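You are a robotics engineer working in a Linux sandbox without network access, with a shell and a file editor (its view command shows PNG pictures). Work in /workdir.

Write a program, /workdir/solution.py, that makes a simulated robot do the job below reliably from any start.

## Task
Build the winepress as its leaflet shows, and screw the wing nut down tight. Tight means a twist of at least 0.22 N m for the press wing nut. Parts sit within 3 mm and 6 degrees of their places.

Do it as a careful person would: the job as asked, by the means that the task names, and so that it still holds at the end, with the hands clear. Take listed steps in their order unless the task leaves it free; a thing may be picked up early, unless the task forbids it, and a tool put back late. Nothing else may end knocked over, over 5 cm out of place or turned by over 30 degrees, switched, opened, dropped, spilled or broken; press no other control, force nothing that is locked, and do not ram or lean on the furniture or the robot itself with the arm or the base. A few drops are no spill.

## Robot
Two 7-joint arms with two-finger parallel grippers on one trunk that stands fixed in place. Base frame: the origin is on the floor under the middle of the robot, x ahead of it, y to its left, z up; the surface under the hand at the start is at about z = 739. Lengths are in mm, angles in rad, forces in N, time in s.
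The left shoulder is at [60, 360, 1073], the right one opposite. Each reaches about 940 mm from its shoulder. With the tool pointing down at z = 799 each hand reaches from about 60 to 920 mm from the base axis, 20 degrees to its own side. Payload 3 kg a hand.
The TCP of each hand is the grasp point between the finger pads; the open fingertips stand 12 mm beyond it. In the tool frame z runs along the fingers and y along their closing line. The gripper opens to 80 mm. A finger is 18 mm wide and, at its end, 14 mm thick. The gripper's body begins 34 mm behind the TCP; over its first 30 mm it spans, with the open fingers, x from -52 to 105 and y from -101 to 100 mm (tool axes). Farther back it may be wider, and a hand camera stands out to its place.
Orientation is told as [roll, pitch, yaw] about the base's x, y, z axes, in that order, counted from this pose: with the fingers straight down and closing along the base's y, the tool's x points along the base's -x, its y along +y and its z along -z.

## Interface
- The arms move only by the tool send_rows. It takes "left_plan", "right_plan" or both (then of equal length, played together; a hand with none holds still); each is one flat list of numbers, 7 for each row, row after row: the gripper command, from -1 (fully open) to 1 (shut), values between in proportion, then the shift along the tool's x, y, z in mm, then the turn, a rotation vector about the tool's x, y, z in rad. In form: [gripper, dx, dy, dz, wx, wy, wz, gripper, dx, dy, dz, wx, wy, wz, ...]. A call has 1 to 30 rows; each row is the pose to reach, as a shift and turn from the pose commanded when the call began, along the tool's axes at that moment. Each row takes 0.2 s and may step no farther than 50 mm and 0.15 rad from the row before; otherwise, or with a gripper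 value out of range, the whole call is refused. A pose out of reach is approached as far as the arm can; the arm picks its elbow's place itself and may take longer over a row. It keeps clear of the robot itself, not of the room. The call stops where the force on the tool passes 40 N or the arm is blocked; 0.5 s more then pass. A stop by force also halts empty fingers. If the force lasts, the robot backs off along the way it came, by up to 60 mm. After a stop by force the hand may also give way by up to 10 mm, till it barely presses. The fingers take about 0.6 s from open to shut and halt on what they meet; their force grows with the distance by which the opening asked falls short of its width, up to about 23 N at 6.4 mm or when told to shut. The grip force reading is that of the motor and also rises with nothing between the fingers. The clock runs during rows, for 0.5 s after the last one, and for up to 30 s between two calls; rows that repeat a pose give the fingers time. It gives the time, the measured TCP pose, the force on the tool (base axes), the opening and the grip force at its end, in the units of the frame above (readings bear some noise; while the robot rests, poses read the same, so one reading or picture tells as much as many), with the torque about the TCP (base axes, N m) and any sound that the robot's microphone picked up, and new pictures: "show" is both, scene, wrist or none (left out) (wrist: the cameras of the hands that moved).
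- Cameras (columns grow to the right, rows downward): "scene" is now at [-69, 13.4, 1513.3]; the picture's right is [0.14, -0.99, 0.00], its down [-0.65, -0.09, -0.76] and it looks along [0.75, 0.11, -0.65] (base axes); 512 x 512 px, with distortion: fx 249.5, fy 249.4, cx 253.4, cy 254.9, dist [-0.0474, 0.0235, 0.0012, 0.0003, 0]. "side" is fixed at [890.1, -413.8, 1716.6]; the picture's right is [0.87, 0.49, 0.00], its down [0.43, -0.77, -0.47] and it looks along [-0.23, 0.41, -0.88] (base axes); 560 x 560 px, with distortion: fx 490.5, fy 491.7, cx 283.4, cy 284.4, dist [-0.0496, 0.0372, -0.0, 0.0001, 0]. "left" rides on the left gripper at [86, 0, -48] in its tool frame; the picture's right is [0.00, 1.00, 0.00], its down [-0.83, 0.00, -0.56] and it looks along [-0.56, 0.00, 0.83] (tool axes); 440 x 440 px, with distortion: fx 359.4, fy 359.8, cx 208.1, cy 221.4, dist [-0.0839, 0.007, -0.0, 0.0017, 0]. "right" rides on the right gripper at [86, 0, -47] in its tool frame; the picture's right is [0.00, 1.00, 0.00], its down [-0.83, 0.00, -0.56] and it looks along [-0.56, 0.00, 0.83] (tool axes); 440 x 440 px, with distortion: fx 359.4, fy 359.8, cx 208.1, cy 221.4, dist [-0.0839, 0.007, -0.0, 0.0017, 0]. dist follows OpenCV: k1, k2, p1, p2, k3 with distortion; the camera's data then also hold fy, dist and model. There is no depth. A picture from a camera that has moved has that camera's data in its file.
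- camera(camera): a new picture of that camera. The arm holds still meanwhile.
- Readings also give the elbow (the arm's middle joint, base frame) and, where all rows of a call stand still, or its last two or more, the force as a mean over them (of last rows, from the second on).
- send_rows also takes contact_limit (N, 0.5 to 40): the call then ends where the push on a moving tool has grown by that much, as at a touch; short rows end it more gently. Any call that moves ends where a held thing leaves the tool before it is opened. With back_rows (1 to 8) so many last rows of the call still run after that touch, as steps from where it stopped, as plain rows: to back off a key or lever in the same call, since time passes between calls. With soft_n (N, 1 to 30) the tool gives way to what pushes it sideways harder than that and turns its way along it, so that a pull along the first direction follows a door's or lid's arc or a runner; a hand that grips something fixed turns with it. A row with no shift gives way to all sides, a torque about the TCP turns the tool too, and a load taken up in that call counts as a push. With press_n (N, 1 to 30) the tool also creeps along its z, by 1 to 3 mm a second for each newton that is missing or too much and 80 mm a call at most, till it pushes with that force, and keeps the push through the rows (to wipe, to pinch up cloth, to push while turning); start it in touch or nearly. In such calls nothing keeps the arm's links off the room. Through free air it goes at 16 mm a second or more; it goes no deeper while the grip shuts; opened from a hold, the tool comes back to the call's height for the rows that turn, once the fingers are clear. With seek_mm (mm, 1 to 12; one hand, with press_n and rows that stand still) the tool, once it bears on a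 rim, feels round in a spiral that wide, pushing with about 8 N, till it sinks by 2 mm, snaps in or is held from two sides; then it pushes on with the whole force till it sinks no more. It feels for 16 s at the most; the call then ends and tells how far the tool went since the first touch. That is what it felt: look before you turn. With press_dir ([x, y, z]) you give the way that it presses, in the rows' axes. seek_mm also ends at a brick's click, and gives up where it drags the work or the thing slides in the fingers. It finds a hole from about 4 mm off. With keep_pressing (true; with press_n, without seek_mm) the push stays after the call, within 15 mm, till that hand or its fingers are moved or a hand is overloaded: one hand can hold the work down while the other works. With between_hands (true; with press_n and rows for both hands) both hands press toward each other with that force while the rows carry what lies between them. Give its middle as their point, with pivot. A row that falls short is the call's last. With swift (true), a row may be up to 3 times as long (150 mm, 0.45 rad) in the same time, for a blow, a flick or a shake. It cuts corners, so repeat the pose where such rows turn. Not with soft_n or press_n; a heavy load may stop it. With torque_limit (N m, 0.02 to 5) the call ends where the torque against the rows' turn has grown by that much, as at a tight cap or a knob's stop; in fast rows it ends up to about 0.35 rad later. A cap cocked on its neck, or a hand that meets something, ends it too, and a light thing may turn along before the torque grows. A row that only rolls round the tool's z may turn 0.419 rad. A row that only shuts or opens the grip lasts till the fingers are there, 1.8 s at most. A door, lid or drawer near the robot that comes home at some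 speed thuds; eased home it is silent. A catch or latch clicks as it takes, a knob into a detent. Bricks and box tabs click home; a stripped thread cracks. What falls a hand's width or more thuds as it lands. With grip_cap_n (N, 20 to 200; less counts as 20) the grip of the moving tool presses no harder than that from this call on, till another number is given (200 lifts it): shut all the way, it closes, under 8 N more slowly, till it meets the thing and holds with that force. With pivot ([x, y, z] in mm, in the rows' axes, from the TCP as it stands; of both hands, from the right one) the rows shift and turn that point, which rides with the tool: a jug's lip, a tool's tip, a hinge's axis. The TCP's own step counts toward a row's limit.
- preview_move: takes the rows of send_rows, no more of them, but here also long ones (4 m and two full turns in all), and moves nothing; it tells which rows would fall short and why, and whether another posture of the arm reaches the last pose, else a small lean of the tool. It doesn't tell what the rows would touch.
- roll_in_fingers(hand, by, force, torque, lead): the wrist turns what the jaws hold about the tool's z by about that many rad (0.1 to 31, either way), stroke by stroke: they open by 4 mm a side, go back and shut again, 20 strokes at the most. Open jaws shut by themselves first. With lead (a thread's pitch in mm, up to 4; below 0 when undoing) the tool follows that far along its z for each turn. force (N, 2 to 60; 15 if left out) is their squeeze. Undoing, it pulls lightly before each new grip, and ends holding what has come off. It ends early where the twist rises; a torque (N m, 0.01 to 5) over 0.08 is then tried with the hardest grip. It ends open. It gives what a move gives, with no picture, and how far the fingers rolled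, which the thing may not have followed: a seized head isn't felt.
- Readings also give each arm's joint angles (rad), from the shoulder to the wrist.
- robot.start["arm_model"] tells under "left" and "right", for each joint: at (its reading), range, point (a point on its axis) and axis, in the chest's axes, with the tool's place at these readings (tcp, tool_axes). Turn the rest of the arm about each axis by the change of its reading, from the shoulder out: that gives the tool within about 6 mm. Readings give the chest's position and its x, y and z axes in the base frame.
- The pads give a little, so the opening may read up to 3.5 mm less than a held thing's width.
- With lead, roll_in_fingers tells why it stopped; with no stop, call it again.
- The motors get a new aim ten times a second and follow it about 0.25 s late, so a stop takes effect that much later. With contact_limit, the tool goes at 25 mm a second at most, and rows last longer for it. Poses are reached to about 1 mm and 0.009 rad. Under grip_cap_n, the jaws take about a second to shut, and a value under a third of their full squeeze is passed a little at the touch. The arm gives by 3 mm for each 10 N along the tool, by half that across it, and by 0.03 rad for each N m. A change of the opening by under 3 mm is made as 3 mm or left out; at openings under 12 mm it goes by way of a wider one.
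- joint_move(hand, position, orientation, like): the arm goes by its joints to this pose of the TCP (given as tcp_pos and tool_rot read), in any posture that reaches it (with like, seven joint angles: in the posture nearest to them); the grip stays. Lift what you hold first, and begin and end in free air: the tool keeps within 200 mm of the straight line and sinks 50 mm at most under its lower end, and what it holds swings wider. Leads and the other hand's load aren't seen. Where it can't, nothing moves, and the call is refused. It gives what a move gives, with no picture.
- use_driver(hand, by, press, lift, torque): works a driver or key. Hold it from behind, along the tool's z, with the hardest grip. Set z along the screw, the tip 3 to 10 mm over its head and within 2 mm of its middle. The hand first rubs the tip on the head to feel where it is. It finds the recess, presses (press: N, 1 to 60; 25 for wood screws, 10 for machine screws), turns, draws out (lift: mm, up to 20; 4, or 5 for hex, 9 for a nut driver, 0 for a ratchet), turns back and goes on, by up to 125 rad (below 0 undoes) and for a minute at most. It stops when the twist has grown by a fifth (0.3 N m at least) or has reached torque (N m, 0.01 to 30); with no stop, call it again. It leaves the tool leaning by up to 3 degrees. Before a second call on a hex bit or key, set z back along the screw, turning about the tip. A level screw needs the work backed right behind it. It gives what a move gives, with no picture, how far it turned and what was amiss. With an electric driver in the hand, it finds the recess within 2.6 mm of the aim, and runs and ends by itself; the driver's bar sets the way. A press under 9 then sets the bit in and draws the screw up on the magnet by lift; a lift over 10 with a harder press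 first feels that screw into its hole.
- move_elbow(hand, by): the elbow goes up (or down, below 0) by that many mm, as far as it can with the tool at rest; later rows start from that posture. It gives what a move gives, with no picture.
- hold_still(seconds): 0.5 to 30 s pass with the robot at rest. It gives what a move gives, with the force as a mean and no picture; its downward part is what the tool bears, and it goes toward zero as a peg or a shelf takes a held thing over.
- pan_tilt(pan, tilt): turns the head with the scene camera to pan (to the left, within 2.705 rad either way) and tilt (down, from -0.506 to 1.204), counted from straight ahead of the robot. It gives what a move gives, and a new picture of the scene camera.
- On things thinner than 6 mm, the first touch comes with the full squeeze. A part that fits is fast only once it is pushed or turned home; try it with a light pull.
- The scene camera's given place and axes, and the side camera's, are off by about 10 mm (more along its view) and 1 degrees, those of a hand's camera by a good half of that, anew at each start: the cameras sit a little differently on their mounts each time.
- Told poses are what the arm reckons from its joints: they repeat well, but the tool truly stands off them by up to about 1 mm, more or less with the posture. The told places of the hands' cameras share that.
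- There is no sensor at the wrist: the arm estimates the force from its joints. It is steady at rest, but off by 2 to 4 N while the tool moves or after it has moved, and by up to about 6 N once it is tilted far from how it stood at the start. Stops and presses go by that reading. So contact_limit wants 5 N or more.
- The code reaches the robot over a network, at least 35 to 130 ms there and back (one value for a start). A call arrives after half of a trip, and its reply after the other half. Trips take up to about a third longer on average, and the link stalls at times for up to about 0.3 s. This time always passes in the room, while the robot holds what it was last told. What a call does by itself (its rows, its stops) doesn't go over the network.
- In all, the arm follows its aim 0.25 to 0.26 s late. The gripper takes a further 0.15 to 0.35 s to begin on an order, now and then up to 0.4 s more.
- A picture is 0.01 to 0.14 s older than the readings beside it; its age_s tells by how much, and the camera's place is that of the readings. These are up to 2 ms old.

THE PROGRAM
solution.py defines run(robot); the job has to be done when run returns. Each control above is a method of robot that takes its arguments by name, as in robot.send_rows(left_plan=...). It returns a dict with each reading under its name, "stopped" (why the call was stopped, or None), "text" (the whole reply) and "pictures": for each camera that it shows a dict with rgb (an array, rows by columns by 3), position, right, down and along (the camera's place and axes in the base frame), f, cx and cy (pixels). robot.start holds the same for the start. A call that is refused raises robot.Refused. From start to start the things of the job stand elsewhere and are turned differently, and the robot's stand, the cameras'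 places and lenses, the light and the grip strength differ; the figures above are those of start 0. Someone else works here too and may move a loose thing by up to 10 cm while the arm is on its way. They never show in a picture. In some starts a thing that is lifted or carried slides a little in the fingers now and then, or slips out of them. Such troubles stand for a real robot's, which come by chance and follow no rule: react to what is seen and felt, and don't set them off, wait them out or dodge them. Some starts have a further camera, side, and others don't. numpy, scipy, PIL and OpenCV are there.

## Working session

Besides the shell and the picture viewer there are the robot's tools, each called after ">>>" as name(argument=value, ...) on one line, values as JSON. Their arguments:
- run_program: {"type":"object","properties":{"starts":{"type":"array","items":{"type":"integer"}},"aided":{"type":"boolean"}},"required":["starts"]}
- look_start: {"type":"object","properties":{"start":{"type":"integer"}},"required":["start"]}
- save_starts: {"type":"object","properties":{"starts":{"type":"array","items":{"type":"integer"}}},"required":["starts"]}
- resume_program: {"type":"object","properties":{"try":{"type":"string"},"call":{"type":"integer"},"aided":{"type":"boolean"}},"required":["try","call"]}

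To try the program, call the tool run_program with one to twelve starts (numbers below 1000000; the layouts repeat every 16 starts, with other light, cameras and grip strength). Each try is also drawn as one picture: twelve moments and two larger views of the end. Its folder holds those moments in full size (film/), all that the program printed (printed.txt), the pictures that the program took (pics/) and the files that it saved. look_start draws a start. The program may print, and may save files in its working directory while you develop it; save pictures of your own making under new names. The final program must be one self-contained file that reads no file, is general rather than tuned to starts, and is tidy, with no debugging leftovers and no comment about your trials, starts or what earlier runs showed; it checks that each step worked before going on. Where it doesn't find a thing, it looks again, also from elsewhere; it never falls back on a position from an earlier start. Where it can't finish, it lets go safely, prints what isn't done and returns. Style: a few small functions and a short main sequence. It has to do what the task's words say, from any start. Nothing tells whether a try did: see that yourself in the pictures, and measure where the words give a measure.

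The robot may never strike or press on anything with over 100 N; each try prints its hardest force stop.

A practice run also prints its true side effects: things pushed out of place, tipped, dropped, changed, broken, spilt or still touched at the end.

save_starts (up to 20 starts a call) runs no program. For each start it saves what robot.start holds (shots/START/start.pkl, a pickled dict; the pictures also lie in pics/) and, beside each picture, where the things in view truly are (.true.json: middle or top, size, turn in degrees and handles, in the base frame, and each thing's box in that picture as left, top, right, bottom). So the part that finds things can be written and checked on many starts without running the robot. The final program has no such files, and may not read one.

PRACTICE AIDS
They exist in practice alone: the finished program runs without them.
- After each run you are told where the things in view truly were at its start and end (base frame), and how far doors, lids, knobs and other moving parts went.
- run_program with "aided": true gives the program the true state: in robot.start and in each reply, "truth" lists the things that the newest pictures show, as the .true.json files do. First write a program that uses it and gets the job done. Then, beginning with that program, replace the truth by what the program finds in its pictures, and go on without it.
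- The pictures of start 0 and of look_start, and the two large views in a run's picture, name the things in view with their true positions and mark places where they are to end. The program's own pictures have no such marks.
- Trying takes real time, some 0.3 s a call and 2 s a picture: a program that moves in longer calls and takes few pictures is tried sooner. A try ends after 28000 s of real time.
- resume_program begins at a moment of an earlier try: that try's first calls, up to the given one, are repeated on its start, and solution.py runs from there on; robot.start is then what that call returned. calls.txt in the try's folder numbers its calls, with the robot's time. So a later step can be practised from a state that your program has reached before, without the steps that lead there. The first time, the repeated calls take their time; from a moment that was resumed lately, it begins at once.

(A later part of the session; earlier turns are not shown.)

```bash
cd /workdir && cat src/c_vision.py src/d_arm.py
```

```text
# ----------------------------------------------------------------------------------------- seeing

EDGE_NOISE = 1.5
CELL = 2.0


class View:
    """A picture of a hand camera."""

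    def __init__(self, picture, hand):
        axes = np.array([picture["right"], picture["down"], picture["along"]]).T
        self.told = frame(picture["position"], Rotation.from_matrix(axes).as_matrix())
        self.hand, self.tool = hand, hand.pose
        self.focal = np.array([picture["f"], picture.get("fy", picture["f"])])
        self.centre = np.array([picture["cx"], picture["cy"]])
        self.lens = np.array(picture.get("dist", np.zeros(5)), float)
        colour = cv2.GaussianBlur(np.log(picture["rgb"].astype(np.float32) + 12), (0, 0), 0.7)
        grey = colour.mean(2, keepdims=True)
        self.image = np.dstack([grey, 2 * (colour - grey)])
        self.twin = None  # an image with another background; only edges that it shows too then count
        self.tint = cv2.blur(colour[..., :1] - colour[..., 1:], (2, 2))
        self.fingers = Solid([box(*np.add(b, (-1.5, 1.5, 0, 0, -1, 1))) for b in finger_boxes(hand.gap)])

    @property
    def pose(self):
        return self.told @ self.hand.mount

    def pixels(self, points):
        local = apply(inv(self.pose), points)
        x, y = np.clip(local[..., :2] / np.maximum(local[..., 2:], 1), -1.5, 1.5).T
        k1, k2, p1, p2, k3 = self.lens
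        r = x * x + y * y
        scale = 1 + r * (k1 + r * (k2 + r * k3))
        bent = [x * scale + 2 * p1 * x * y + p2 * (r + 2 * x * x), y * scale + p1 * (r + 2 * y * y) + 2 * p2 * x * y]
        return np.array(bent).T * self.focal + self.centre

    def coloured(self, colour):
        """1 on and next to the pixels of that colour."""
        distances = {name: norm(self.tint - self.hand.table_tint - tint, axis=2) for name, tint in TINTS.items()}
        mask = (distances[colour] < np.min(list(distances.values()), axis=0) + 0.03).astype(np.uint8)
        return cv2.dilate(cv2.medianBlur(mask, 3), np.ones((5, 5))).astype(np.float32)

    def cover(self, solids, margin=0):
        """The pixels that these convex solids cover."""
        mask = np.zeros(self.image.shape[:2], np.uint8)
        for corners in solids:
            cv2.fillConvexPoly(mask, cv2.convexHull(self.pixels(corners).round().astype(np.int32)), 1)
        return cv2.dilate(mask, np.ones((2 * margin + 1,) * 2))

    def open_pixels(self, hidden=()):
        """1 where neither a finger nor one of the hidden things is in the way."""
        things = [(self.fingers, self.tool), *hidden]
        mask = 1 - self.cover([apply(pose, corners) for shape, pose in things for corners in shape.corners], margin=3)
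        return cv2.erode(mask, np.ones((5, 5)), borderValue=0).astype(np.float32)

    def visible(self, shape, pose, others=()):
        """The indices of the shape's edge points that show as edges in this picture."""
        eye = apply(inv(pose), self.pose[:3, 3])
        sight = eye - shape.points
        sight /= norm(sight, axis=1, keepdims=True)
        face1, face2 = (sight * shape.n1).sum(1), (sight * shape.n2).sum(1)
        facing = np.where(shape.crisp, np.maximum(face1, face2) > 0.12, face1 * face2 < 0)
        pixels = self.pixels(apply(pose, shape.points))
        seen = np.flatnonzero(facing & ((pixels > 3) & (pixels < np.subtract(self.image.shape[1::-1], 4))).all(1))
        for other, place in [(self.fingers, self.tool), (shape, pose), *others]:
            relative = inv(place) @ pose
            seen = seen[~other.hides(apply(relative, eye), apply(relative, shape.points[seen]))]
        return seen

    def profiles(self, pixels, normals, offsets):
        """The strength of edges across the normals, at these offsets from the pixels."""
        line = pixels[:, None] + offsets[:, None] * normals[:, None]
        across, along = 0.5 * normals[:, None], 1.3 * normals[:, None, ::-1] * [1, -1]
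        steps = [sum(sample(image, line + k * along + across) - sample(image, line + k * along - across)
                     for k in (-1, 0, 1)) for image in (self.image, self.twin) if image is not None]
        return norm(steps, axis=3).min(0) / 3


def sample(image, pixels):
    return cv2.remap(image, pixels.astype(np.float32), None, cv2.INTER_CUBIC)


class Belief:
    """What is known of some unknowns: their mean and covariance."""

    def __init__(self, spread):
        self.mean, self.cov = np.zeros(len(spread)), np.diag(np.square(spread))

    def update(self, view, shape, place, others=()):
        """Fits the shape, which stands at place(unknowns), to a view. Returns how many of its
        edge points lie on edges of the picture, and how many should."""
        x, cov, root = self.mean, self.cov, np.linalg.cholesky(self.cov)
        for reach in (0, 3, 2, 1.5, 1.5):
            if reach in (0, 3):
                seen = view.visible(shape, place(x), others)
            if len(seen) < 20:
                return np.zeros(2)
            pixels, normals, slopes = linearise(view, shape, seen, place, x)
            if not reach:
                x = x + rough_step(view, pixels, normals, slopes, cov)
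                continue
            offsets, strengths = nearest_edges(view, pixels, normals, reach)
            step = np.zeros(len(x))
            for _ in range(4):
                weights = strengths / (1 + (4 * (offsets - slopes @ step) / reach) ** 2) / EDGE_NOISE ** 2
                cov = inv(inv(self.cov) + slopes.T @ (weights[:, None] * slopes))
                step = cov @ (slopes.T @ (weights * offsets) + inv(self.cov) @ (self.mean - x))
            x = x + step
        self.mean, self.cov = x, cov
        hits = (strengths * (abs(offsets - slopes @ step) < 0.8)) @ importance(slopes @ root)
        coloured = sample(view.coloured(shape.colour), pixels[None]).mean()
        return np.array([hits * min(1, coloured / 0.75), len(seen)])


def linearise(view, shape, seen, place, x):
    """The edge points' pixels and normals, and how each unknown moves them along the normals."""
    points = shape.points[seen]
    pixels = view.pixels(apply(place(x), points))
    tangents = view.pixels(apply(place(x), points + shape.tangents[seen] / 2)) - pixels
    normals = tangents[:, ::-1] * [-1, 1] / (norm(tangents, axis=1, keepdims=True) + 1e-9)
    slopes = [((view.pixels(apply(place(x + 1e-4 * unit), points)) - pixels) * normals).sum(1) / 1e-4
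              for unit in np.eye(len(x))]
    return pixels, normals, np.array(slopes).T


def importance(slopes):
    """How much each edge point tells that the others don't; short edges get their say this way."""
    shares = (slopes @ inv(slopes.T @ slopes + 20 * np.eye(slopes.shape[1])) * slopes).sum(1) + 1e-9
    return shares / shares.mean()


def rough_step(view, pixels, normals, slopes, cov):
    """Tries many likely changes of the unknowns; returns the one that puts most points on edges."""
    some = slice(None, None, len(pixels) // 500 + 1)
    slopes, root = slopes[some], np.linalg.cholesky(cov)
    reach = int(np.clip(3 * norm(slopes @ root, axis=1).max(), 4, 60))
    edges = view.profiles(pixels[some], normals[some], np.arange(-reach, reach + 0.1, 0.5))
    edges = np.maximum(edges - cv2.blur(edges, (17, 1)), 0)
    edges *= importance(slopes @ root)[:, None] / (edges + 0.03)
    random, best = np.random.default_rng(0), np.zeros((1, len(cov)))
    for spread in (1.2, 0.5, 0.25, 0.12):
        tries = np.vstack([best, best[random.integers(len(best), size=1500)]
                           + spread * random.normal(size=(1500, len(cov)))])
        columns = np.clip(2 * (tries @ (slopes @ root).T + reach) + 0.5, 0, 4 * reach).astype(int)
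        blurred = cv2.GaussianBlur(edges, (0, 1), max(1, 0.2 * spread * reach))
        merit = blurred[np.arange(len(edges)), columns].mean(1) * np.exp(-0.008 * (tries ** 2).sum(1))
        best = tries[np.argsort(-merit)[:20]]
    return root @ best[0]


def nearest_edges(view, pixels, normals, reach):
    """The offset to the best edge near each pixel, and its clearness from 0 to 1."""
    offsets = np.arange(-reach - 0.5, reach + 0.6, 0.5)
    edges = view.profiles(pixels, normals, offsets)
    before, here, after = edges[:, :-2], edges[:, 1:-1], edges[:, 2:]
    merit = np.sqrt(here) * np.exp(-0.7 * (offsets[1:-1] / reach) ** 2) * ((here >= before) & (here > after))
    best = np.arange(len(pixels)), merit.argmax(1)
    shift = 0.25 * (before - after)[best] / np.minimum((before - 2 * here + after)[best], -1e-6)
    found = merit[best] > 0
    return (offsets[1:-1][best[1]] + shift) * found, np.clip((here[best] - 0.012) / 0.04, 0, 1) * found


def fit(shape, pose, views, spread, others=(), axes=None):
    """The best pose near the given one, and the share of the shape's edges that the views confirm.
    The spread is that of the shifts and turns in the frame axes, by default a level one at the pose."""
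    axes = frame(pose[:3, 3]) if axes is None else axes
    belief = Belief(spread)

    def place(x):
        return axes @ nudge(x) @ inv(axes) @ pose

    hits, points = sum(belief.update(view, shape, place, others) for view in views)
    return place(belief.mean), hits / max(points, 40)


class Search:
    """Looks for a shape on a stretch of the table, by the level edges that several views show."""

    def __init__(self, shape, views, area, known=()):
        self.shape, self.views = shape, views
        self.grid = np.moveaxis(np.mgrid[area[0]:area[1]:CELL, area[2]:area[3]:CELL], 0, 2)
        self.masks = [np.dstack([view.open_pixels(known), view.coloured(shape.colour)]) for view in views]
        self.levels = {}

    def edge_maps(self, height):
        """For each of 12 directions, how clearly an edge of that direction shows in each cell."""
        if height not in self.levels:
            points = np.dstack([self.grid, np.full(self.grid.shape[:2], TABLE + height)])
            angles = np.arange(12)[:, None, None].astype(np.float32) * pi / 12
            total, count = 0, 0.2
            for view, mask in zip(self.views, self.masks):
                pixels = view.pixels(points)
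                flat = sample(view.image, pixels)
                free, coloured = np.moveaxis(sample(mask, pixels) > 0.7, 2, 0)
                gx, gy = cv2.Sobel(flat, -1, 0, 1, scale=1 / 8), cv2.Sobel(flat, -1, 1, 0, scale=1 / 8)
                cos, sin = (gy * gy - gx * gx).sum(2), -2 * (gx * gy).sum(2)
                size = np.hypot(cos, sin) + 1e-9
                match = np.maximum((cos * np.cos(2 * angles) + sin * np.sin(2 * angles)) / size, 0) ** 2
                total, count = total + match * (free * coloured * size / (size + 0.002)), count + free
            self.levels[height] = (total / count).astype(np.float32)
        return self.levels[height]

    def candidates(self, rest, count):
        """The likeliest poses of the shape, lying on the table as rest tells, with their merits."""
        shape = self.shape
        points, tangents = apply(rest, shape.points), shape.tangents @ rest[:3, :3].T
        upward = np.maximum(shape.n1 @ rest[2, :3], shape.n2 @ rest[2, :3]) > 0.4
        keep = np.flatnonzero(upward & shape.sharp & (abs(tangents[:, 2]) < 0.25) & (points[:, 2] < 120))
        keep = keep[~shape.hides(apply(inv(rest), [0, 0, 1e4]), shape.points[keep])]
        keep = keep[np.random.default_rng(0).permutation(len(keep))[:240]]
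        points, directions = points[keep], np.arctan2(tangents[keep, 1], tangents[keep, 0])
        pad, (rows, columns) = int(norm(points[:, :2], axis=1).max() / CELL) + 2, self.grid.shape[:2]
        heights = (points[:, 2] / 3).round() * 3
        maps = {h: np.pad(self.edge_maps(h), ((0, 0), (pad, pad), (pad, pad))) for h in set(heights)}
        best, best_yaw = np.zeros((2, rows, columns), np.float32)
        for yaw in np.arange(-pi, pi, 1.3 / pad):
            merit = np.zeros((rows, columns), np.float32)
            cells = (turned(points, yaw)[:, :2] / CELL).round().astype(int) + pad
            for (i, j), height, direction in zip(cells, heights, np.round((directions + yaw) * 12 / pi)):
                merit += maps[height][int(direction) % 12, i:i + rows, j:j + columns]
            best_yaw[merit > best] = yaw
            best = np.maximum(best, merit)
        peaks = np.argwhere(best == cv2.dilate(best, np.ones((9, 9))))
        peaks = sorted(map(tuple, peaks), key=lambda cell: -best[cell])[:count]
        return [(upright(*self.grid[cell], TABLE, best_yaw[cell]) @ rest, best[cell] / len(points)) for cell in peaks]


class Hunt:
    """Looks for a part that may lie any way up, also on other things, by the edges in several views
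    that none of the known things accounts for."""

    def __init__(self, shape, views, area, known):
        self.shape, self.views, self.random = shape, views, np.random.default_rng(0)
        self.distances = [self.strange_edges(view, known) for view in views]
        self.some = self.random.choice(np.flatnonzero(shape.sharp), 70, replace=False)
        self.grid = np.moveaxis(np.mgrid[area[0]:area[1]:4, area[2]:area[3]:4, TABLE - 6:TABLE + 170:4], 0, 3)
        self.taken = self.grid[..., 2] < TABLE - 3
        for other, pose in known:
            local = apply(inv(pose), self.grid)
            near = ((local > other.bounds[0]) & (local < other.bounds[1])).all(3)
            pieces = np.array_split(local[near], 20)
            self.taken[near] |= np.concatenate([other.holds(piece, -2) for piece in pieces])

    def strange_edges(self, view, known):
        """For each of 8 directions, each pixel's distance to such an edge of that direction."""
        smooth = cv2.GaussianBlur(view.image, (0, 0), 0.7)
        doubled = ((cv2.Sobel(smooth, -1, 1, 0) + 1j * cv2.Sobel(smooth, -1, 0, 1)) ** 2).sum(2)
        slope = 125 * np.sqrt(doubled)
        grain = cv2.medianBlur(np.clip(abs(slope), 0, 255).astype(np.uint8), 25)
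        slope *= 10 / np.clip(grain, 6, 18)
        edges = cv2.Canny(slope.real.astype(np.int16), slope.imag.astype(np.int16), 24, 40, L2gradient=True) > 0
        printed = view.cover([apply(pose, shape.points) for shape, pose in known if shape is LEAFLET])
        free = view.open_pixels() * view.coloured(self.shape.colour) * (1 - printed)
        for shape, pose in known:
            seen = view.visible(shape, pose, [other for other in known if other[1] is not pose])
            ends = [view.pixels(apply(pose, shape.points[seen] + k * shape.tangents[seen])) for k in (-1.5, 1.5)]
            cv2.polylines(free, list(np.stack(ends, 1).round().astype(np.int32)), False, 0, thickness=4)
        masks = [edges & (free > 0) & (np.cos(np.angle(doubled) - pi - k * pi / 4) > 0.6) for k in range(8)]
        return np.array([cv2.distanceTransform((~mask).astype(np.uint8), cv2.DIST_L2, 3) for mask in masks])

    def look_up(self, index, points, tangents=None):
        """How far the points are from strange edges in one view, in mm, and which are in its picture."""
        view, distances = self.views[index], self.distances[index]
        pixels = view.pixels(points)
        cells = np.clip(pixels.round(), 0, np.subtract(distances.shape[:0:-1], 1)).astype(int)
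        if tangents is None:
            distances = distances.min(0)[cells[..., 1], cells[..., 0]]
        else:
            way = view.pixels(points + tangents) - pixels
            directions = (np.arctan2(way[..., 1], way[..., 0]) * 8 / pi).round().astype(int) % 8
            distances = distances[directions, cells[..., 1], cells[..., 0]]
        return distances * norm(points - view.pose[:3, 3], axis=-1) / view.focal[0], (abs(cells - pixels) < 1).all(-1)

    def seeds(self, count):
        """Points in the room, drawn where the views agree on a strange edge."""
        points = self.grid[~self.taken]
        total, views = 0, 0.7
        for index in range(len(self.views)):
            distances, inside = self.look_up(index, points)
            total, views = total + inside * np.exp(-(distances / 2.5) ** 2), views + inside
        chances = (total / views) ** 5 + 1e-12
        return self.random.choice(points, count, p=chances / chances.sum())

    def merits(self, places, turns, blur):
        """For each of many poses, the share of the shape's edges that lie near strange ones, less the
        share that lies in other things."""
        shape, axes = self.shape, turns.as_matrix()
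        points, tangents = (v[self.some] @ axes.transpose(0, 2, 1) for v in (shape.points, shape.tangents))
        total, count = 0, 20
        for index, view in enumerate(self.views):
            sight = (view.pose[:3, 3] - places)[:, None] @ axes - shape.points[self.some]
            facing = np.maximum((sight * shape.n1[self.some]).sum(2), (sight * shape.n2[self.some]).sum(2)) > 0
            distances, inside = self.look_up(index, points + places[:, None], tangents)
            total += (facing * inside / (1 + (distances / blur) ** 2)).sum(1)
            count += (facing * inside).sum(1)
        cells = ((points + places[:, None] - self.grid[0, 0, 0]) / 4).round().astype(int)
        return total / count - self.taken.take(np.ravel_multi_index(cells.T, self.taken.shape, "clip")).mean(0)

    def guesses(self, seeds, ups):
        """Poses with a point of the shape at each seed; half of them have one of the ups upward."""
        count, random = len(seeds), self.random
        at_rest = random.random((count, 1)) < 0.5
        directions = np.where(at_rest, random.choice(ups, count), random.normal(size=(count, 3)))
        polar = np.arctan2(np.hypot(*directions.T[:2]), directions[:, 2])
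        angles = [random.uniform(-pi, pi, count), -polar, -np.arctan2(directions[:, 1], directions[:, 0])]
        turns = Rotation.from_euler("ZYZ", np.transpose(angles))
        return seeds - turns.apply(random.choice(self.shape.points, count)), turns

    def candidates(self, ups):
        """The likeliest poses, and the very best turned over. They come from many guesses, of which
        the better ones are improved step by step."""
        places, turns = self.guesses(self.seeds(60000), ups)
        merits = np.concatenate([self.merits(places[i:i + 3000], turns[i:i + 3000], 5) for i in range(0, 60000, 3000)])
        middle = self.shape.bounds.mean(0)
        for keep, size in zip(np.geomspace(200, 12, 16).astype(int), np.geomspace(6, 0.8, 16)):
            best = np.argsort(-merits)[:keep].repeat(30)
            steps = size * self.random.normal(size=(len(best), 6)) * (self.random.random((len(best), 6)) < 0.5)
            steps[::30] = 0
            middles = places[best] + turns[best].apply(middle + steps[:, :3])
            turns = turns[best] * Rotation.from_rotvec(steps[:, 3:] / 25)
            places = middles - turns.apply(middle)
            merits = self.merits(places, turns, 0.7 + 0.7 * size)
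            best = merits.reshape(-1, 30).argmax(1) + 30 * np.arange(keep)
            places, turns, merits = places[best], turns[best], merits[best]
        poses = [frame(places[i], turns[i].as_matrix()) for i in np.argsort(-merits)]
        return poses + [poses[0] @ frame(middle, spin(pi * axis)) @ frame(-middle) for axis in np.eye(3)]


# ------------------------------------------------------------------------------------------- arms

SIDES = {"left": 1, "right": -1}
CAMERA_PLACE = np.array([86.0, 0.0, -47.5])
CAMERA_SLANT = 0.597
REST_JOINTS = [-0.29, -0.5, 0.0, 2.55, 0.0, 1.1, -0.29]


class Trouble(Exception):
    """A step did not work."""


class Stuck(Trouble):
    """An arm did not get where it was to go."""


class Lost(Trouble):
    """A part is not where it was thought to be."""

    def __init__(self, part):
        super().__init__(f"the {part.kind.name} is not where it was")
        self.part = part


def tool_pose(place, yaw, lean=(0, 0, 0)):
    return frame(place, spin(lean) @ spin([0, 0, yaw]) @ DOWN)


def viewpoint(target, distance, yaw, slant):
    """The tool pose from which its camera sees the target, slant rad off the plumb line."""
    heading = spin([0, 0, yaw])
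    axes = heading @ spin([0, CAMERA_SLANT - slant, 0]) @ DOWN
    eye = np.asarray(target) - distance * heading @ [np.sin(slant), 0, -np.cos(slant)]
    return frame(eye - axes @ CAMERA_PLACE, axes)


class Hand:
    """One arm with its gripper and camera."""

    def __init__(self, robot, side):
        self.robot, self.side, self.sign = robot, side, SIDES[side]
        self.reading = dict(robot.start)
        self.shoulder = np.add(self.reading["chest position"], [60, 360 * self.sign, 0])
        self.aim, self.rest = self.pose, tool_pose((430, 470 * self.sign, 1060), 0)
        self.opening = 80.0
        self.load, self.held = None, None  # the part in the fingers and its pose in the tool frame
        self.mount = np.eye(4)
        self.table_tint = np.zeros(2)

    def read(self, name):
        return np.array(self.reading[f"{self.side}_{name}"], float)

    @property
    def pose(self):
        return frame(self.read("tcp_pos"), Rotation.from_euler("xyz", self.read("tool_rot")).as_matrix() @ DOWN)

    @property
    def gap(self):
        return float(self.read("finger_gap"))

    def call(self, control, **arguments):
        try:
            reply = getattr(self.robot, control)(**arguments)
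        except self.robot.Refused as refusal:
            raise Stuck(f"{control} was refused: {refusal}") from refusal
        self.reading.update(reply)
        return reply

    def wrist_turn(self, pose):
        """The last joint's angle at this pose, counted from the middle of its range."""
        arm = pose[:3, 3] - 207 * pose[:3, 2] - self.shoulder
        x, y, _ = (arm - [0, 0, 0.55 * norm(arm[:2])]) @ pose[:3, :3]
        return wrap(0.785 * self.sign - np.arctan2(y, -x))

    def heading(self, pose):
        """The tool's lean, and its yaw with as many whole turns as the wrist needs for it."""
        yaw, lean = yaw_and_lean(pose[:3, :3] @ DOWN)
        x, y, _ = pose[:3, 3] - self.shoulder
        rough = np.arctan2(y, x) - 0.785 * self.sign + self.wrist_turn(pose)
        return rough + wrap(yaw - rough), lean

    def wrist(self, pose):
        """Where the forearm ends at this pose."""
        flange = pose[:3, 3] - 207 * pose[:3, 2]
        inward = self.shoulder - flange
        inward -= (inward @ pose[:3, 2]) * pose[:3, 2]
        return flange + 88 * inward / norm(inward)

    def housing(self, pose):
        """Points along the wrist's housing, which stands out to the right of the forearm."""
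        wrist = self.wrist(pose)
        aside = np.cross(self.shoulder - wrist, pose[:3, 2])
        return wrist + np.outer([-10, 45, 95], aside / norm(aside))

    def spare_reach(self, pose):
        """By how much the arm could still stretch at this pose."""
        return 719.4 - norm(self.wrist(pose) - self.shoulder)

    def wrist_bend(self, pose):
        """How far the tool is bent down from the line of the forearm when the elbow is up."""
        arm = self.wrist(pose) - self.shoulder
        corner = np.arccos(min(1, (norm(arm) + 47624 / norm(arm)) / 785.6)) + 0.21
        outward = np.arctan2(arm[:2] @ pose[:2, 2] / norm(arm[:2]), -pose[2, 2])
        return np.arctan2(norm(arm[:2]), -arm[2]) - corner - outward

    def reaches(self, pose):
        return self.spare_reach(pose) > 8 and abs(self.wrist_turn(pose)) < 2.92 and self.wrist_bend(pose) > -0.5

    def between(self, a, b, step, turn):
        """Poses from after a up to b, turning the way that the wrist allows."""
        (yaw, lean_a), (yaw_b, lean_b) = self.heading(a), self.heading(b)
        by = yaw_b - yaw
        count = int(max(apart(a, b)[0] / step, np.hypot(by, norm(lean_b - lean_a)) / turn)) + 1
        return [tool_pose(a[:3, 3] + t * (b - a)[:3, 3], yaw + t * by, lean_a + t * (lean_b - lean_a))
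                for t in np.arange(1, count + 1) / count]

    def play(self, poses, **options):
        """Runs through the poses; returns why the arm stopped early, or None."""
        for first in range(0, len(poses), 30):
            batch = poses[first:first + 30]
            steps = [inv(self.aim) @ pose for pose in batch]
            rows = [float(v) for s in steps for v in (1 - self.opening / 40, *s[:3, 3], *twist(s))]
            reply = self.call("send_rows", **{f"{self.side}_plan": rows}, **options)
            distance, angle = apart(self.pose, batch[-1])
            stopped = reply["stopped"] or ("it fell short" if distance > 8 or angle > 0.08 else None)
            self.aim = self.pose if stopped else batch[-1]
            if self.load:
                self.load.pose = self.pose @ self.held
                if self.gap < 2 or "left the tool" in str(stopped):
                    raise Lost(self.load)
            if stopped:
                return stopped
        return None

    def move(self, *targets, step=40.0, turn=0.14):
        poses = [self.aim]
        for target in targets:
            poses += self.between(poses[-1], target, step, turn) + [target]
        stopped = self.play(poses[1:])
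        if stopped:
            raise Stuck(f"the {self.side} arm stopped on its way: {stopped}")

    def settle(self, target):
        """Moves a short way, slowly, and corrects what the arm's friction leaves of it."""
        self.move(target, step=10, turn=0.06)
        for _ in range(4):
            distance, angle = apart(self.pose, target)
            if distance < 0.4 and angle < 0.004:
                break
            error = inv(self.pose) @ target
            self.play([target @ nudge(0.6 * np.r_[error[:3, 3], twist(error)])] * 2)
            self.aim = target

    def lower(self, target, force=8.0):
        """Goes gently to the target; tells whether it met something on the way."""
        poses = self.between(self.aim, target, 4, 0.03)
        return self.play(poses + [target], contact_limit=force) is not None

    @property
    def wound(self):
        """Whether the upper arm has turned far from its plain posture, toward the shoulder's stops."""
        return abs(self.read("joint angles")[2]) > 0.9

    def unwind(self):
        """Takes the plain posture at the resting place."""
        self.call("joint_move", hand=self.side, position=self.rest[:3, 3].tolist(), orientation=[0, 0, 0],
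                  like=REST_JOINTS)
        self.aim = self.pose

    def bear_down(self, poses, **options):
        """Runs through the poses while it presses lightly on what lies under the fingers."""
        self.play(poses, press_n=8, press_dir=[-float(v) for v in self.aim[2, :3]], **options)
        self.aim = self.pose

    def open(self, opening):
        self.opening, self.load = float(min(opening, 80)), None
        self.play([self.aim] * 2)

    def shut(self, part, opening=0.0):
        self.opening, self.load, self.held = opening, part, inv(self.pose) @ part.pose
        self.play([self.aim] * 2)

    def look(self):
        self.call("hold_still", seconds=0.5)
        picture = self.call("camera", camera=self.side)["pictures"][self.side]
        return View(picture, self)
```

```bash
cd /workdir && cat src/e_plan.py
```

```text
# --------------------------------------------------------------------------------------- planning

LOOK_HEIGHT = 55.0
MEETING_PLACE = (620, 0, 1000)


class Grip(NamedTuple):
    """A way to hold a part: the tool's pose in the part's frame and the width between the pads. It
    serves to "fit" the part in, only to "carry" it about, or only to "drag" it over the table. To
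    "rake" it, the fingers stay shut and rest on its top."""
    pose: np.ndarray
    width: float
    cost: float = 0.0
    use: str = "carry"

    @property
    def opening(self):
        """How wide the fingers are on their way to the part."""
        return self.width + {"rake": 0, "drag": 8}.get(self.use, 14)


def pinches(centre, yaw, width, tilts, offset=0.0, cost=0.0, use="fit"):
    """Grips from both sides that close across the yaw, with the fingertips down to the centre's
    height. Offset and tilt both go away from the camera's side."""
    poses = [frame((offset, 0, 11.5 * np.cos(t) + 9 * abs(np.sin(t))), spin([0, t, 0]) @ DOWN) for t in tilts]
    return [Grip(upright(*centre, yaw + side) @ pose, width, cost + abs(tilt) - 0.2 * tilt, use)
            for side in (0, pi) for pose, tilt in zip(poses, tilts)]


def swivels(centres, turn, width):
    """Grips from all round the closing line, which the turn takes from the part's y axis."""
    return [Grip(frame(centre, spin(turn) @ spin([0, angle, 0])) @ upright(z=-back, yaw=side), width, 1 + back / 20)
            for centre in centres for angle in np.arange(36) * pi / 18 for side in (0, pi) for back in (3, 8)]


def resting(shape, up):
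    """The pose of a shape that rests on level ground with this direction upward."""
    axes = Rotation.align_vectors([[0, 0, 1]], [up])[0].as_matrix()
    low, high = np.sort(np.vstack(shape.corners) @ axes.T, axis=0)[[0, -1]]
    return frame([*-(low + high)[:2] / 2, -low[2]], axes)


class Kind(NamedTuple):
    """A sort of part. It looks the same after each of its turns. It comes in over its seat at hover,
    begins to engage entry mm above the seat, is let go slide mm above it, and sits if it is then seen
    within slack mm and lean rad. When it has fallen over it is righted with the further grips, by way of the
    poses in which one of the ups points upward."""
    name: str
    shape: Shape
    grips: list
    turns: tuple = (0, pi)
    hover: tuple = (0, 0, 16)
    entry: float = 5.0
    slide: float = 0.0
    slack: float = 2.5
    lean: float = 0.07
    further_grips: list = []
    ups: tuple = ()


ROUND = tuple(np.arange(12) * pi / 6)
TILTS = (0, 0.2, -0.2, 0.35, -0.35, 0.5, -0.5)
BOARD_GRIPS = [*pinches((0, 25.65, 20.5), 0, 20.1, (0.3, 0.4, 0.55), offset=26),
               *pinches((0, 25.65, 20.5), 0, 20.1, TILTS, cost=0.5)]
BOARD_SWIVELS = [*swivels([(0, 29.5, 7)], (0, 0, 0), 54), *swivels([(0, 45.5, 7)], (pi / 2, 0, 0), 13.8)]
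BLOCK_GRIPS = [*pinches((0, 0, 8), 0, 20.2, (0.3, 0.4, 0.55), offset=26),
               *pinches((0, 0, 3), 0, 20.2, TILTS, cost=0.5, use="carry"),
               *pinches((0, 0, 8), 0, 20.2, TILTS, cost=1),
               *pinches((0, 0, 26), pi / 2, 30, TILTS, cost=2, use="drag"),
               *pinches((39.9, 0, 26), pi / 2, 5, TILTS, cost=4, use="drag"),
               *pinches((-39.9, 0, 26), pi / 2, 5, TILTS, cost=4, use="drag")]
BLOCK_SWIVELS = [*swivels([(-28, 0, 13), (0, 0, 15), (28, 0, 13)], (0, 0, 0), 20.2),
                 *swivels([(-10, 0, 15), (10, 0, 15)], (pi / 2, 0, 0), 30)]
STAVE_GRIPS = [*pinches((0, 0, 80), pi / 2, 10, (0, 0.15, -0.15, 0.3, -0.3)),
               *pinches((0, 0, 70), 0, 34, TILTS, cost=0.6)]
STAVE_SWIVELS = [*swivels([(0, 0, z) for z in (12, 45, 78)], (0, 0, 0), 34),
                 *swivels([(0, 0, z) for z in (12, 42, 83)], (0, 0, pi / 2), 10)]
HOOP_GRIPS = [grip for x in (-91.5, 91.5) for grip in pinches((x, 0, 8), pi / 2, 29, TILTS)]
LUG_GRIPS = pinches((0, 0, 4), 0, 12, TILTS, offset=-94)
PLATE_GRIPS = [*chain(*(pinches((0, 0, 10.5), yaw, 34, TILTS) for yaw in ROUND[:6])),
               *chain(*(pinches((0, 0, 10.5), k * pi / 18, 34, (0.5, 0.62, 0.75, 0.88), offset=4) for k in range(18)))]
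NUT_GRIPS = pinches((0, 0, 4.5), 0, 30, TILTS)
NUT_SWIVELS = [*swivels([(-32, 0, 14), (32, 0, 14)], (0, 0, 0), 12.2),
               *swivels([(-32, 0, 14), (32, 0, 14)], (pi / 2, 0, 0), 15.8)]

BOARDS = Kind("board", BOARD, BOARD_GRIPS, turns=(0,), hover=(0, 7, 27), entry=18,
              further_grips=BOARD_SWIVELS, ups=((0, 0, -1),))
BLOCKS = Kind("block", BLOCK, BLOCK_GRIPS, further_grips=BLOCK_SWIVELS,
              ups=((1, 0, 0), (-1, 0, 0), (0, 1, 0), (0, -1, 0), (0, 0, -1)))
STAVES = Kind("stave", STAVE, STAVE_GRIPS, hover=(0, 0, 27), entry=18, slide=7.5, slack=4.5, lean=0.1,
              further_grips=STAVE_SWIVELS, ups=((1, 0, 0.095), (-1, 0, 0.095), (0, 1, 0), (0, -1, 0)))
HOOPS = Kind("hoop", HOOP, HOOP_GRIPS, hover=(0, 0, 42), entry=32, slide=25.5, slack=1.6)
PLATES = Kind("plate", PLATE, PLATE_GRIPS, turns=ROUND, hover=(0, 0, 50), entry=41)
NUTS = Kind("wing nut", NUT, NUT_GRIPS, turns=ROUND, hover=(0, 0, 19), entry=9.5, slack=4,
            further_grips=NUT_SWIVELS, ups=((0, 0, -1), *product((-0.22, 0.22), (-1, 1), (0,))))


class Thing:
    """Something on the table; a part has a kind."""

    def __init__(self, shape, pose, kind=None):
        self.shape, self.pose, self.kind = shape, pose, kind
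        self.trail = []  # the poses in which it has been seen
        self.used = []  # the grips by which it has been taken

    def cost(self, grip):
        """A grip's cost, which grows once it has been needed twice and so seems not to serve."""
        return grip.cost + 1.5 * max(0, sum(used.pose is grip.pose for used in self.used) - 1)

    @property
    def middle(self):
        return apply(self.pose, self.shape.bounds.mean(0))

    @property
    def fallen(self):
        return self.pose[2, 2] < 0.99


class Move(NamedTuple):
    """A hand takes a part to a goal: a seat, a place on the table, or a place in the air, where the
    other hand takes it over by the next grip."""
    hand: Hand
    part: Thing
    grip: Grip
    goal: np.ndarray
    to_seat: bool = False
    next_grip: Grip = None

    @property
    def release(self):
        """The part's pose when it is let go."""
        return raised(self.goal, self.part.kind.slide * self.to_seat)


def gripper_boxes(gap):
    return np.array(finger_boxes(gap) + [np.add(b, (-2, 2) * 3) for b in BODY_BOXES])


@cache
def gripper_shape(gap):
    return Shape("grey", [box(*sides) for sides in gripper_boxes(gap)], pitch=4)


def load_box(shape, held):
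    """The box round a held part, in the tool frame."""
    corners = apply(held, np.vstack(shape.corners))
    return np.array([corners.min(0), corners.max(0)]).T.ravel()


def drawn_back(pose, by):
    """The tool's pose moved upward, but square to the line on which the fingers close."""
    way = [0, 0, 1] - pose[2, 1] * pose[:3, 1]
    return frame(by * way / norm(way)) @ pose


def backed(pose, by):
    """The tool's pose moved back along its fingers."""
    return pose @ upright(z=-by)


class Room:
    """The things that a hand has to keep clear of."""

    def __init__(self, things):
        self.cloud = np.vstack([apply(thing.pose, thing.shape.cloud) for thing in things]).astype(np.float32)

    def clearance(self, pose, boxes, floor=TABLE):
        """How near the boxes, which ride on the pose, come to anything, up to 25 mm."""
        middles, halves = (boxes[:, 1::2] + boxes[:, ::2]) / 2, (boxes[:, 1::2] - boxes[:, ::2]) / 2
        lowest = (apply(pose, middles)[:, 2] - halves @ abs(pose[2, :3])).min()
        if lowest < floor:
            return 0.0
        near = apply(inv(pose), self.cloud[self.cloud[:, 2] > lowest - 25])
        near = near[((near > boxes[:, ::2].min(0) - 25) & (near < boxes[:, 1::2].max(0) + 25)).all(1)]
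        gaps = [np.square(np.maximum(abs(near - middle) - half, 0)).sum(1).min(initial=625)
                for middle, half in zip(middles, halves)]
        return min(np.sqrt(min(gaps)), lowest - floor)

    def hazard(self, hand, pose, gap):
        """The cost of going down to a pose with the fingers so wide; infinite if it can't be done."""
        lean = np.arccos(np.clip(-pose[2, 2], -1, 1))
        if lean > 0.95 or gap > 80 or not (hand.reaches(pose) and hand.reaches(drawn_back(pose, LOOK_HEIGHT))):
            return np.inf
        least, boxes = 25.0, gripper_boxes(gap)
        for height in (0, 12, 25, 45, 70, 100):
            least = min(least, self.clearance(drawn_back(pose, height), boxes))
            if least < 0.5:
                return np.inf
        wrist_room = min(norm(self.cloud - point, axis=1).min() for point in hand.housing(pose))
        if wrist_room < 66:
            return np.inf
        stretch = 30 - hand.spare_reach(drawn_back(pose, LOOK_HEIGHT))
        excess = [3 - least, 100 - wrist_room, stretch, abs(hand.wrist_turn(pose)) - 2.7, lean - 0.55]
        return np.maximum(excess, 0) @ [0.3, 0.03, 0.02, 2, 2]

    def route(self, hand, start, end, boxes, margin):
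        """The corners of the lowest free way up, across and down, or None. Where the arm can't go as
        high as that at full stretch, the way across bends in toward the shoulder."""
        ups = [[pose] + [raised(pose, by) for by in range(12, 360, 12) if hand.spare_reach(raised(pose, by)) > margin]
               for pose in (start, end)]
        for bend, height in product((0, 60, 150), min(start[2, 3], end[2, 3]) + np.arange(0, 360, 12)):
            up, over = (min(poses, key=lambda pose: abs(pose[2, 3] - height)) for poses in ups)
            way = hand.between(up, over, 15, 0.12)
            corners = [up, over]
            if bend:
                middle = way[len(way) // 2]
                inward = (hand.shoulder - middle[:3, 3]) * [1, 1, 0]
                corners.insert(1, raised(frame(bend * inward / norm(inward)) @ middle, max(0, height - middle[2, 3])))
                way = hand.between(up, corners[1], 15, 0.12) + hand.between(corners[1], over, 15, 0.12)
            if (all(hand.spare_reach(pose) > margin / 2 for pose in way)
                    and all(self.clearance(pose, boxes, TABLE + 30) > 6 + margin for pose in [up, *way[::-1]])):
                return [*corners, end]
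        return None

    def allows(self, move):
        """Whether there is a free way for the move: through the air, or straight over the table."""
        hand, part, grip = move.hand, move.part, move.grip
        start, end, boxes = part.pose @ grip.pose, move.release @ grip.pose, gripper_boxes(grip.width)
        if grip.use == "rake":
            return all(self.clearance(pose, boxes) > 2 for pose in hand.between(start, end, 8, 1))
        if grip.use != "drag":
            return self.route(hand, start, end, np.vstack([boxes, load_box(part.shape, inv(grip.pose))]), margin=8)
        outline = part.shape.bounds.T.reshape(1, 6)
        gaps = [min(self.clearance(pose, boxes), self.clearance(pose @ inv(grip.pose), outline, -np.inf))
                for pose in [start, *hand.between(start, end, 8, 1)]]
        return min(gaps[2:]) > 0.8 * min(gaps[0], 5)


def grip_costs(bench, part, poses, grips, taking):
    """For each pose of the part, each hand and each grip, the cost of taking or leaving it there."""
    others = [thing for thing in bench.things if thing is not part]
    rooms = (Room([*others, Thing(part.shape, pose)]) for pose in poses)
    return np.array([[[room.hazard(hand, pose @ grip.pose, grip.opening if taking else grip.width + 6)
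                       for grip in grips] for hand in bench.hands] for pose, room in zip(poses, rooms)])


def seat_costs(bench, part, goals, grips):
    """For each goal in the press, each hand and each grip, the cost of setting the part in. The goals
    are left to the hand that is nearer to them."""
    costs = grip_costs(bench, part, [raised(goal, part.kind.slide) for goal in goals], grips, taking=False)
    distances = np.array([[norm(goal[:2, 3] - hand.shoulder[:2]) for hand in bench.hands] for goal in goals])
    bias = np.maximum(0, 0.9 + 0.004 * (distances - distances[:, ::-1]))
    return costs + bias[..., None] + [0 if grip.use == "fit" else np.inf for grip in grips]


def best_move(bench, part, grips, goals, costs, to_seat, limit=99.0):
    """The cheapest move of the part for which there is a free way, given the costs at its goals."""
    turns = np.array([apart(part.pose, goal)[1] for goal in goals])[:, None, None]
    costs = costs + grip_costs(bench, part, [part.pose], grips, taking=True) + [*map(part.cost, grips)]
    costs += turns * [1e5 if grip.use == "drag" else 0.05 for grip in grips]
    room = bench.room(part)
    for goal, hand, grip in zip(*np.unravel_index(np.argsort(costs, axis=None)[:25], costs.shape)):
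        if costs[goal, hand, grip] > limit:
            break
        move = Move(bench.hands[hand], part, grips[grip], goals[goal], to_seat)
        if room.allows(move):
            return move
    return None


def free_places(bench, part, ups, count=5, spacing=130):
    """Poses in which the part could wait on the table: at the few spots with the most room, and
    a short way from where it stands."""
    taken = KDTree(bench.room(part).cloud[:, :2])
    spots = np.array(list(product(range(590, 860, 20), range(-380, 520, 20))))
    merits, chosen = np.minimum(taken.query(spots)[0], 150) - 0.1 * norm(spots - (650, 100), axis=1), []
    for spot in spots[np.argsort(-merits)]:
        if len(chosen) < count and all(norm(spot - other) > spacing for other in chosen):
            chosen.append(spot)
    rests = [resting(part.shape, up) for up in [(0, 0, 1), *ups]]
    places = [upright(*spot, TABLE, yaw) @ rest for spot in chosen for rest in rests for yaw in np.arange(8) * pi / 4]
    if abs(part.pose[2, 3] - TABLE) < 3 and not part.fallen:
        nearby = (frame(shift) @ part.pose for shift in lathe((0, 80), (0, 140), angles=ROUND))
        places += [place for place in nearby if norm(spots - place[:2, 3], axis=1).min() < 15]
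    return [place for place in places if taken.query(apply(place, part.shape.points[::5])[:, :2])[0].min() > 15]


def detour(bench, part, goals):
    """The first move of the cheapest chain of moves by way of the table to one of the goals, or None."""
    grips = part.kind.grips + (part.kind.further_grips if part.fallen else [])
    places = free_places(bench, part, part.kind.ups if part.fallen else ())
    if not places:
        return None
    waits = grip_costs(bench, part, places, grips, taking=True)
    moves = waits + [grip.cost + 2 for grip in grips]
    onward = (moves + seat_costs(bench, part, goals, grips).min(0)).min((1, 2))
    for _ in range(3):
        onward = np.minimum(onward, (moves + (waits + onward[:, None, None]).min(0)).min((1, 2)))
    return best_move(bench, part, grips, places, waits + onward[:, None, None], to_seat=False)


def can_meet(first, second):
    """Whether two grippers can come to these grips on one part, and leave them, without touching."""
    for still, moving in ((first, second), (second, first)):
        room = Room([Thing(gripper_shape(still.width), still.pose)])
        boxes = gripper_boxes(moving.opening)
        if any(room.clearance(backed(moving.pose, by), boxes, -np.inf) < 3 for by in (0, 20, 40, 70)):
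            return False
    return True


def meeting_poses(giver, first, second):
    """Poses of a part in the air at which two grips on it point down and in from either side."""
    a, b = first.pose[:3, 2], second.pose[:3, 2]
    axes = Rotation.align_vectors([(0, 0, -1), (0, -giver.sign, 0)], [a + b, a - b])[0].as_matrix()
    return [frame(MEETING_PLACE, spin([0, 0, yaw]) @ spin([0, -0.2, 0]) @ axes) for yaw in (0, 0.4, -0.4)]


def turn_over(bench, part):
    """A move by which the part gets to the other hand, held so that it can be stood up, or None."""
    firsts, seconds = part.kind.further_grips, [grip for grip in part.kind.grips if grip.use == "fit"]
    costs = grip_costs(bench, part, [part.pose], firsts, taking=True)[0] + [*map(part.cost, firsts)]
    spreads = np.array([[np.arccos(np.clip(a.pose[:3, 2] @ b.pose[:3, 2], -1, 1)) for b in seconds] for a in firsts])
    costs = costs[..., None] + [grip.cost for grip in seconds] + np.where(abs(spreads - 2) < 0.8, spreads, np.inf)
    for hand, i, j in zip(*np.unravel_index(np.argsort(costs, axis=None), costs.shape)):
        if costs[hand, i, j] == np.inf:
            break
        giver, first, second = bench.hands[hand], firsts[i], seconds[j]
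        for pose in meeting_poses(giver, first, second):
            turns = giver.wrist_turn(pose @ first.pose), bench.other(giver).wrist_turn(pose @ second.pose)
            if np.abs(turns).max() < 2.5 and can_meet(first, second):
                return Move(giver, part, first, pose, next_grip=second)
    return None


def raking(bench, part):
    """A move that draws a part into the open, where the fingers can get round it, or None. A part that
    lies aslant is drawn toward its high side, over which it may tip."""
    cloud, taken = apply(part.pose, part.shape.cloud), KDTree(bench.room(part).cloud)
    shifts = [shift for shift in lathe((0, 70), (0, 120), angles=ROUND)
              if all(taken.query(cloud + share * shift + (0, 0, 6))[0].min() > 2.5 for share in np.arange(2, 17) / 16)]
    if not shifts:
        return None
    spots = part.middle + np.vstack([(0, 0, 0), lathe((0, 25), angles=ROUND[::2])])
    tops = cloud[list({np.argmax(cloud[:, 2] - 0.3 * norm((cloud - spot)[:, :2], axis=1)) for spot in spots})]
    grips = [grip._replace(pose=inv(part.pose) @ grip.pose) for top, yaw in product(tops, ROUND[:6]) for grip in
             pinches(top + (0, 0, 5), yaw, 0, (0, 0.3, -0.3, 0.5, 0.7), 0, 0.06 * norm(top - part.middle), "rake")]
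    goals, ends = [frame(shift) @ part.pose for shift in shifts], (part.middle + shifts)[:, :2]
    high_side = cloud[cloud[:, 2] > cloud[:, 2].max() - 2].mean(0) - part.middle
    costs = (np.maximum([100 - taken.query(cloud + shift)[0].min() for shift in shifts], 0) / 20
             + norm(ends - np.clip(ends, (590, -380), (800, 500)), axis=1) / 10
             - shifts @ high_side / norm(shifts, axis=1) / 4
             + np.random.default_rng(len(part.used)).random(len(shifts)))
    costs = grip_costs(bench, part, goals, grips, taking=False) + costs[:, None, None]
    return best_move(bench, part, grips, goals, costs, to_seat=False)


def plan(bench, parts, seats):
    """The next move: a part straight to a seat, the farthest part first, or else a way round."""
    kind = parts[0].kind
    goals = [seat @ upright(yaw=turn) for seat in seats for turn in kind.turns]
    parts = sorted(parts, key=lambda part: -min(norm(part.pose[:2, 3] - h.shoulder[:2]) for h in bench.hands))
    costs = seat_costs(bench, parts[0], goals, kind.grips)
    moves = chain((best_move(bench, part, kind.grips, goals, costs, to_seat=True, limit=3.5) for part in parts),
                  (detour(bench, part, goals) for part in parts[::-1]),
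                  (best_move(bench, part, kind.grips, goals, costs, to_seat=True) for part in parts),
                  (turn_over(bench, part) for part in parts if part.fallen and kind.further_grips),
                  (raking(bench, part) for part in parts if not bench.on_press(part)))
    return next(filter(None, moves), None)
```

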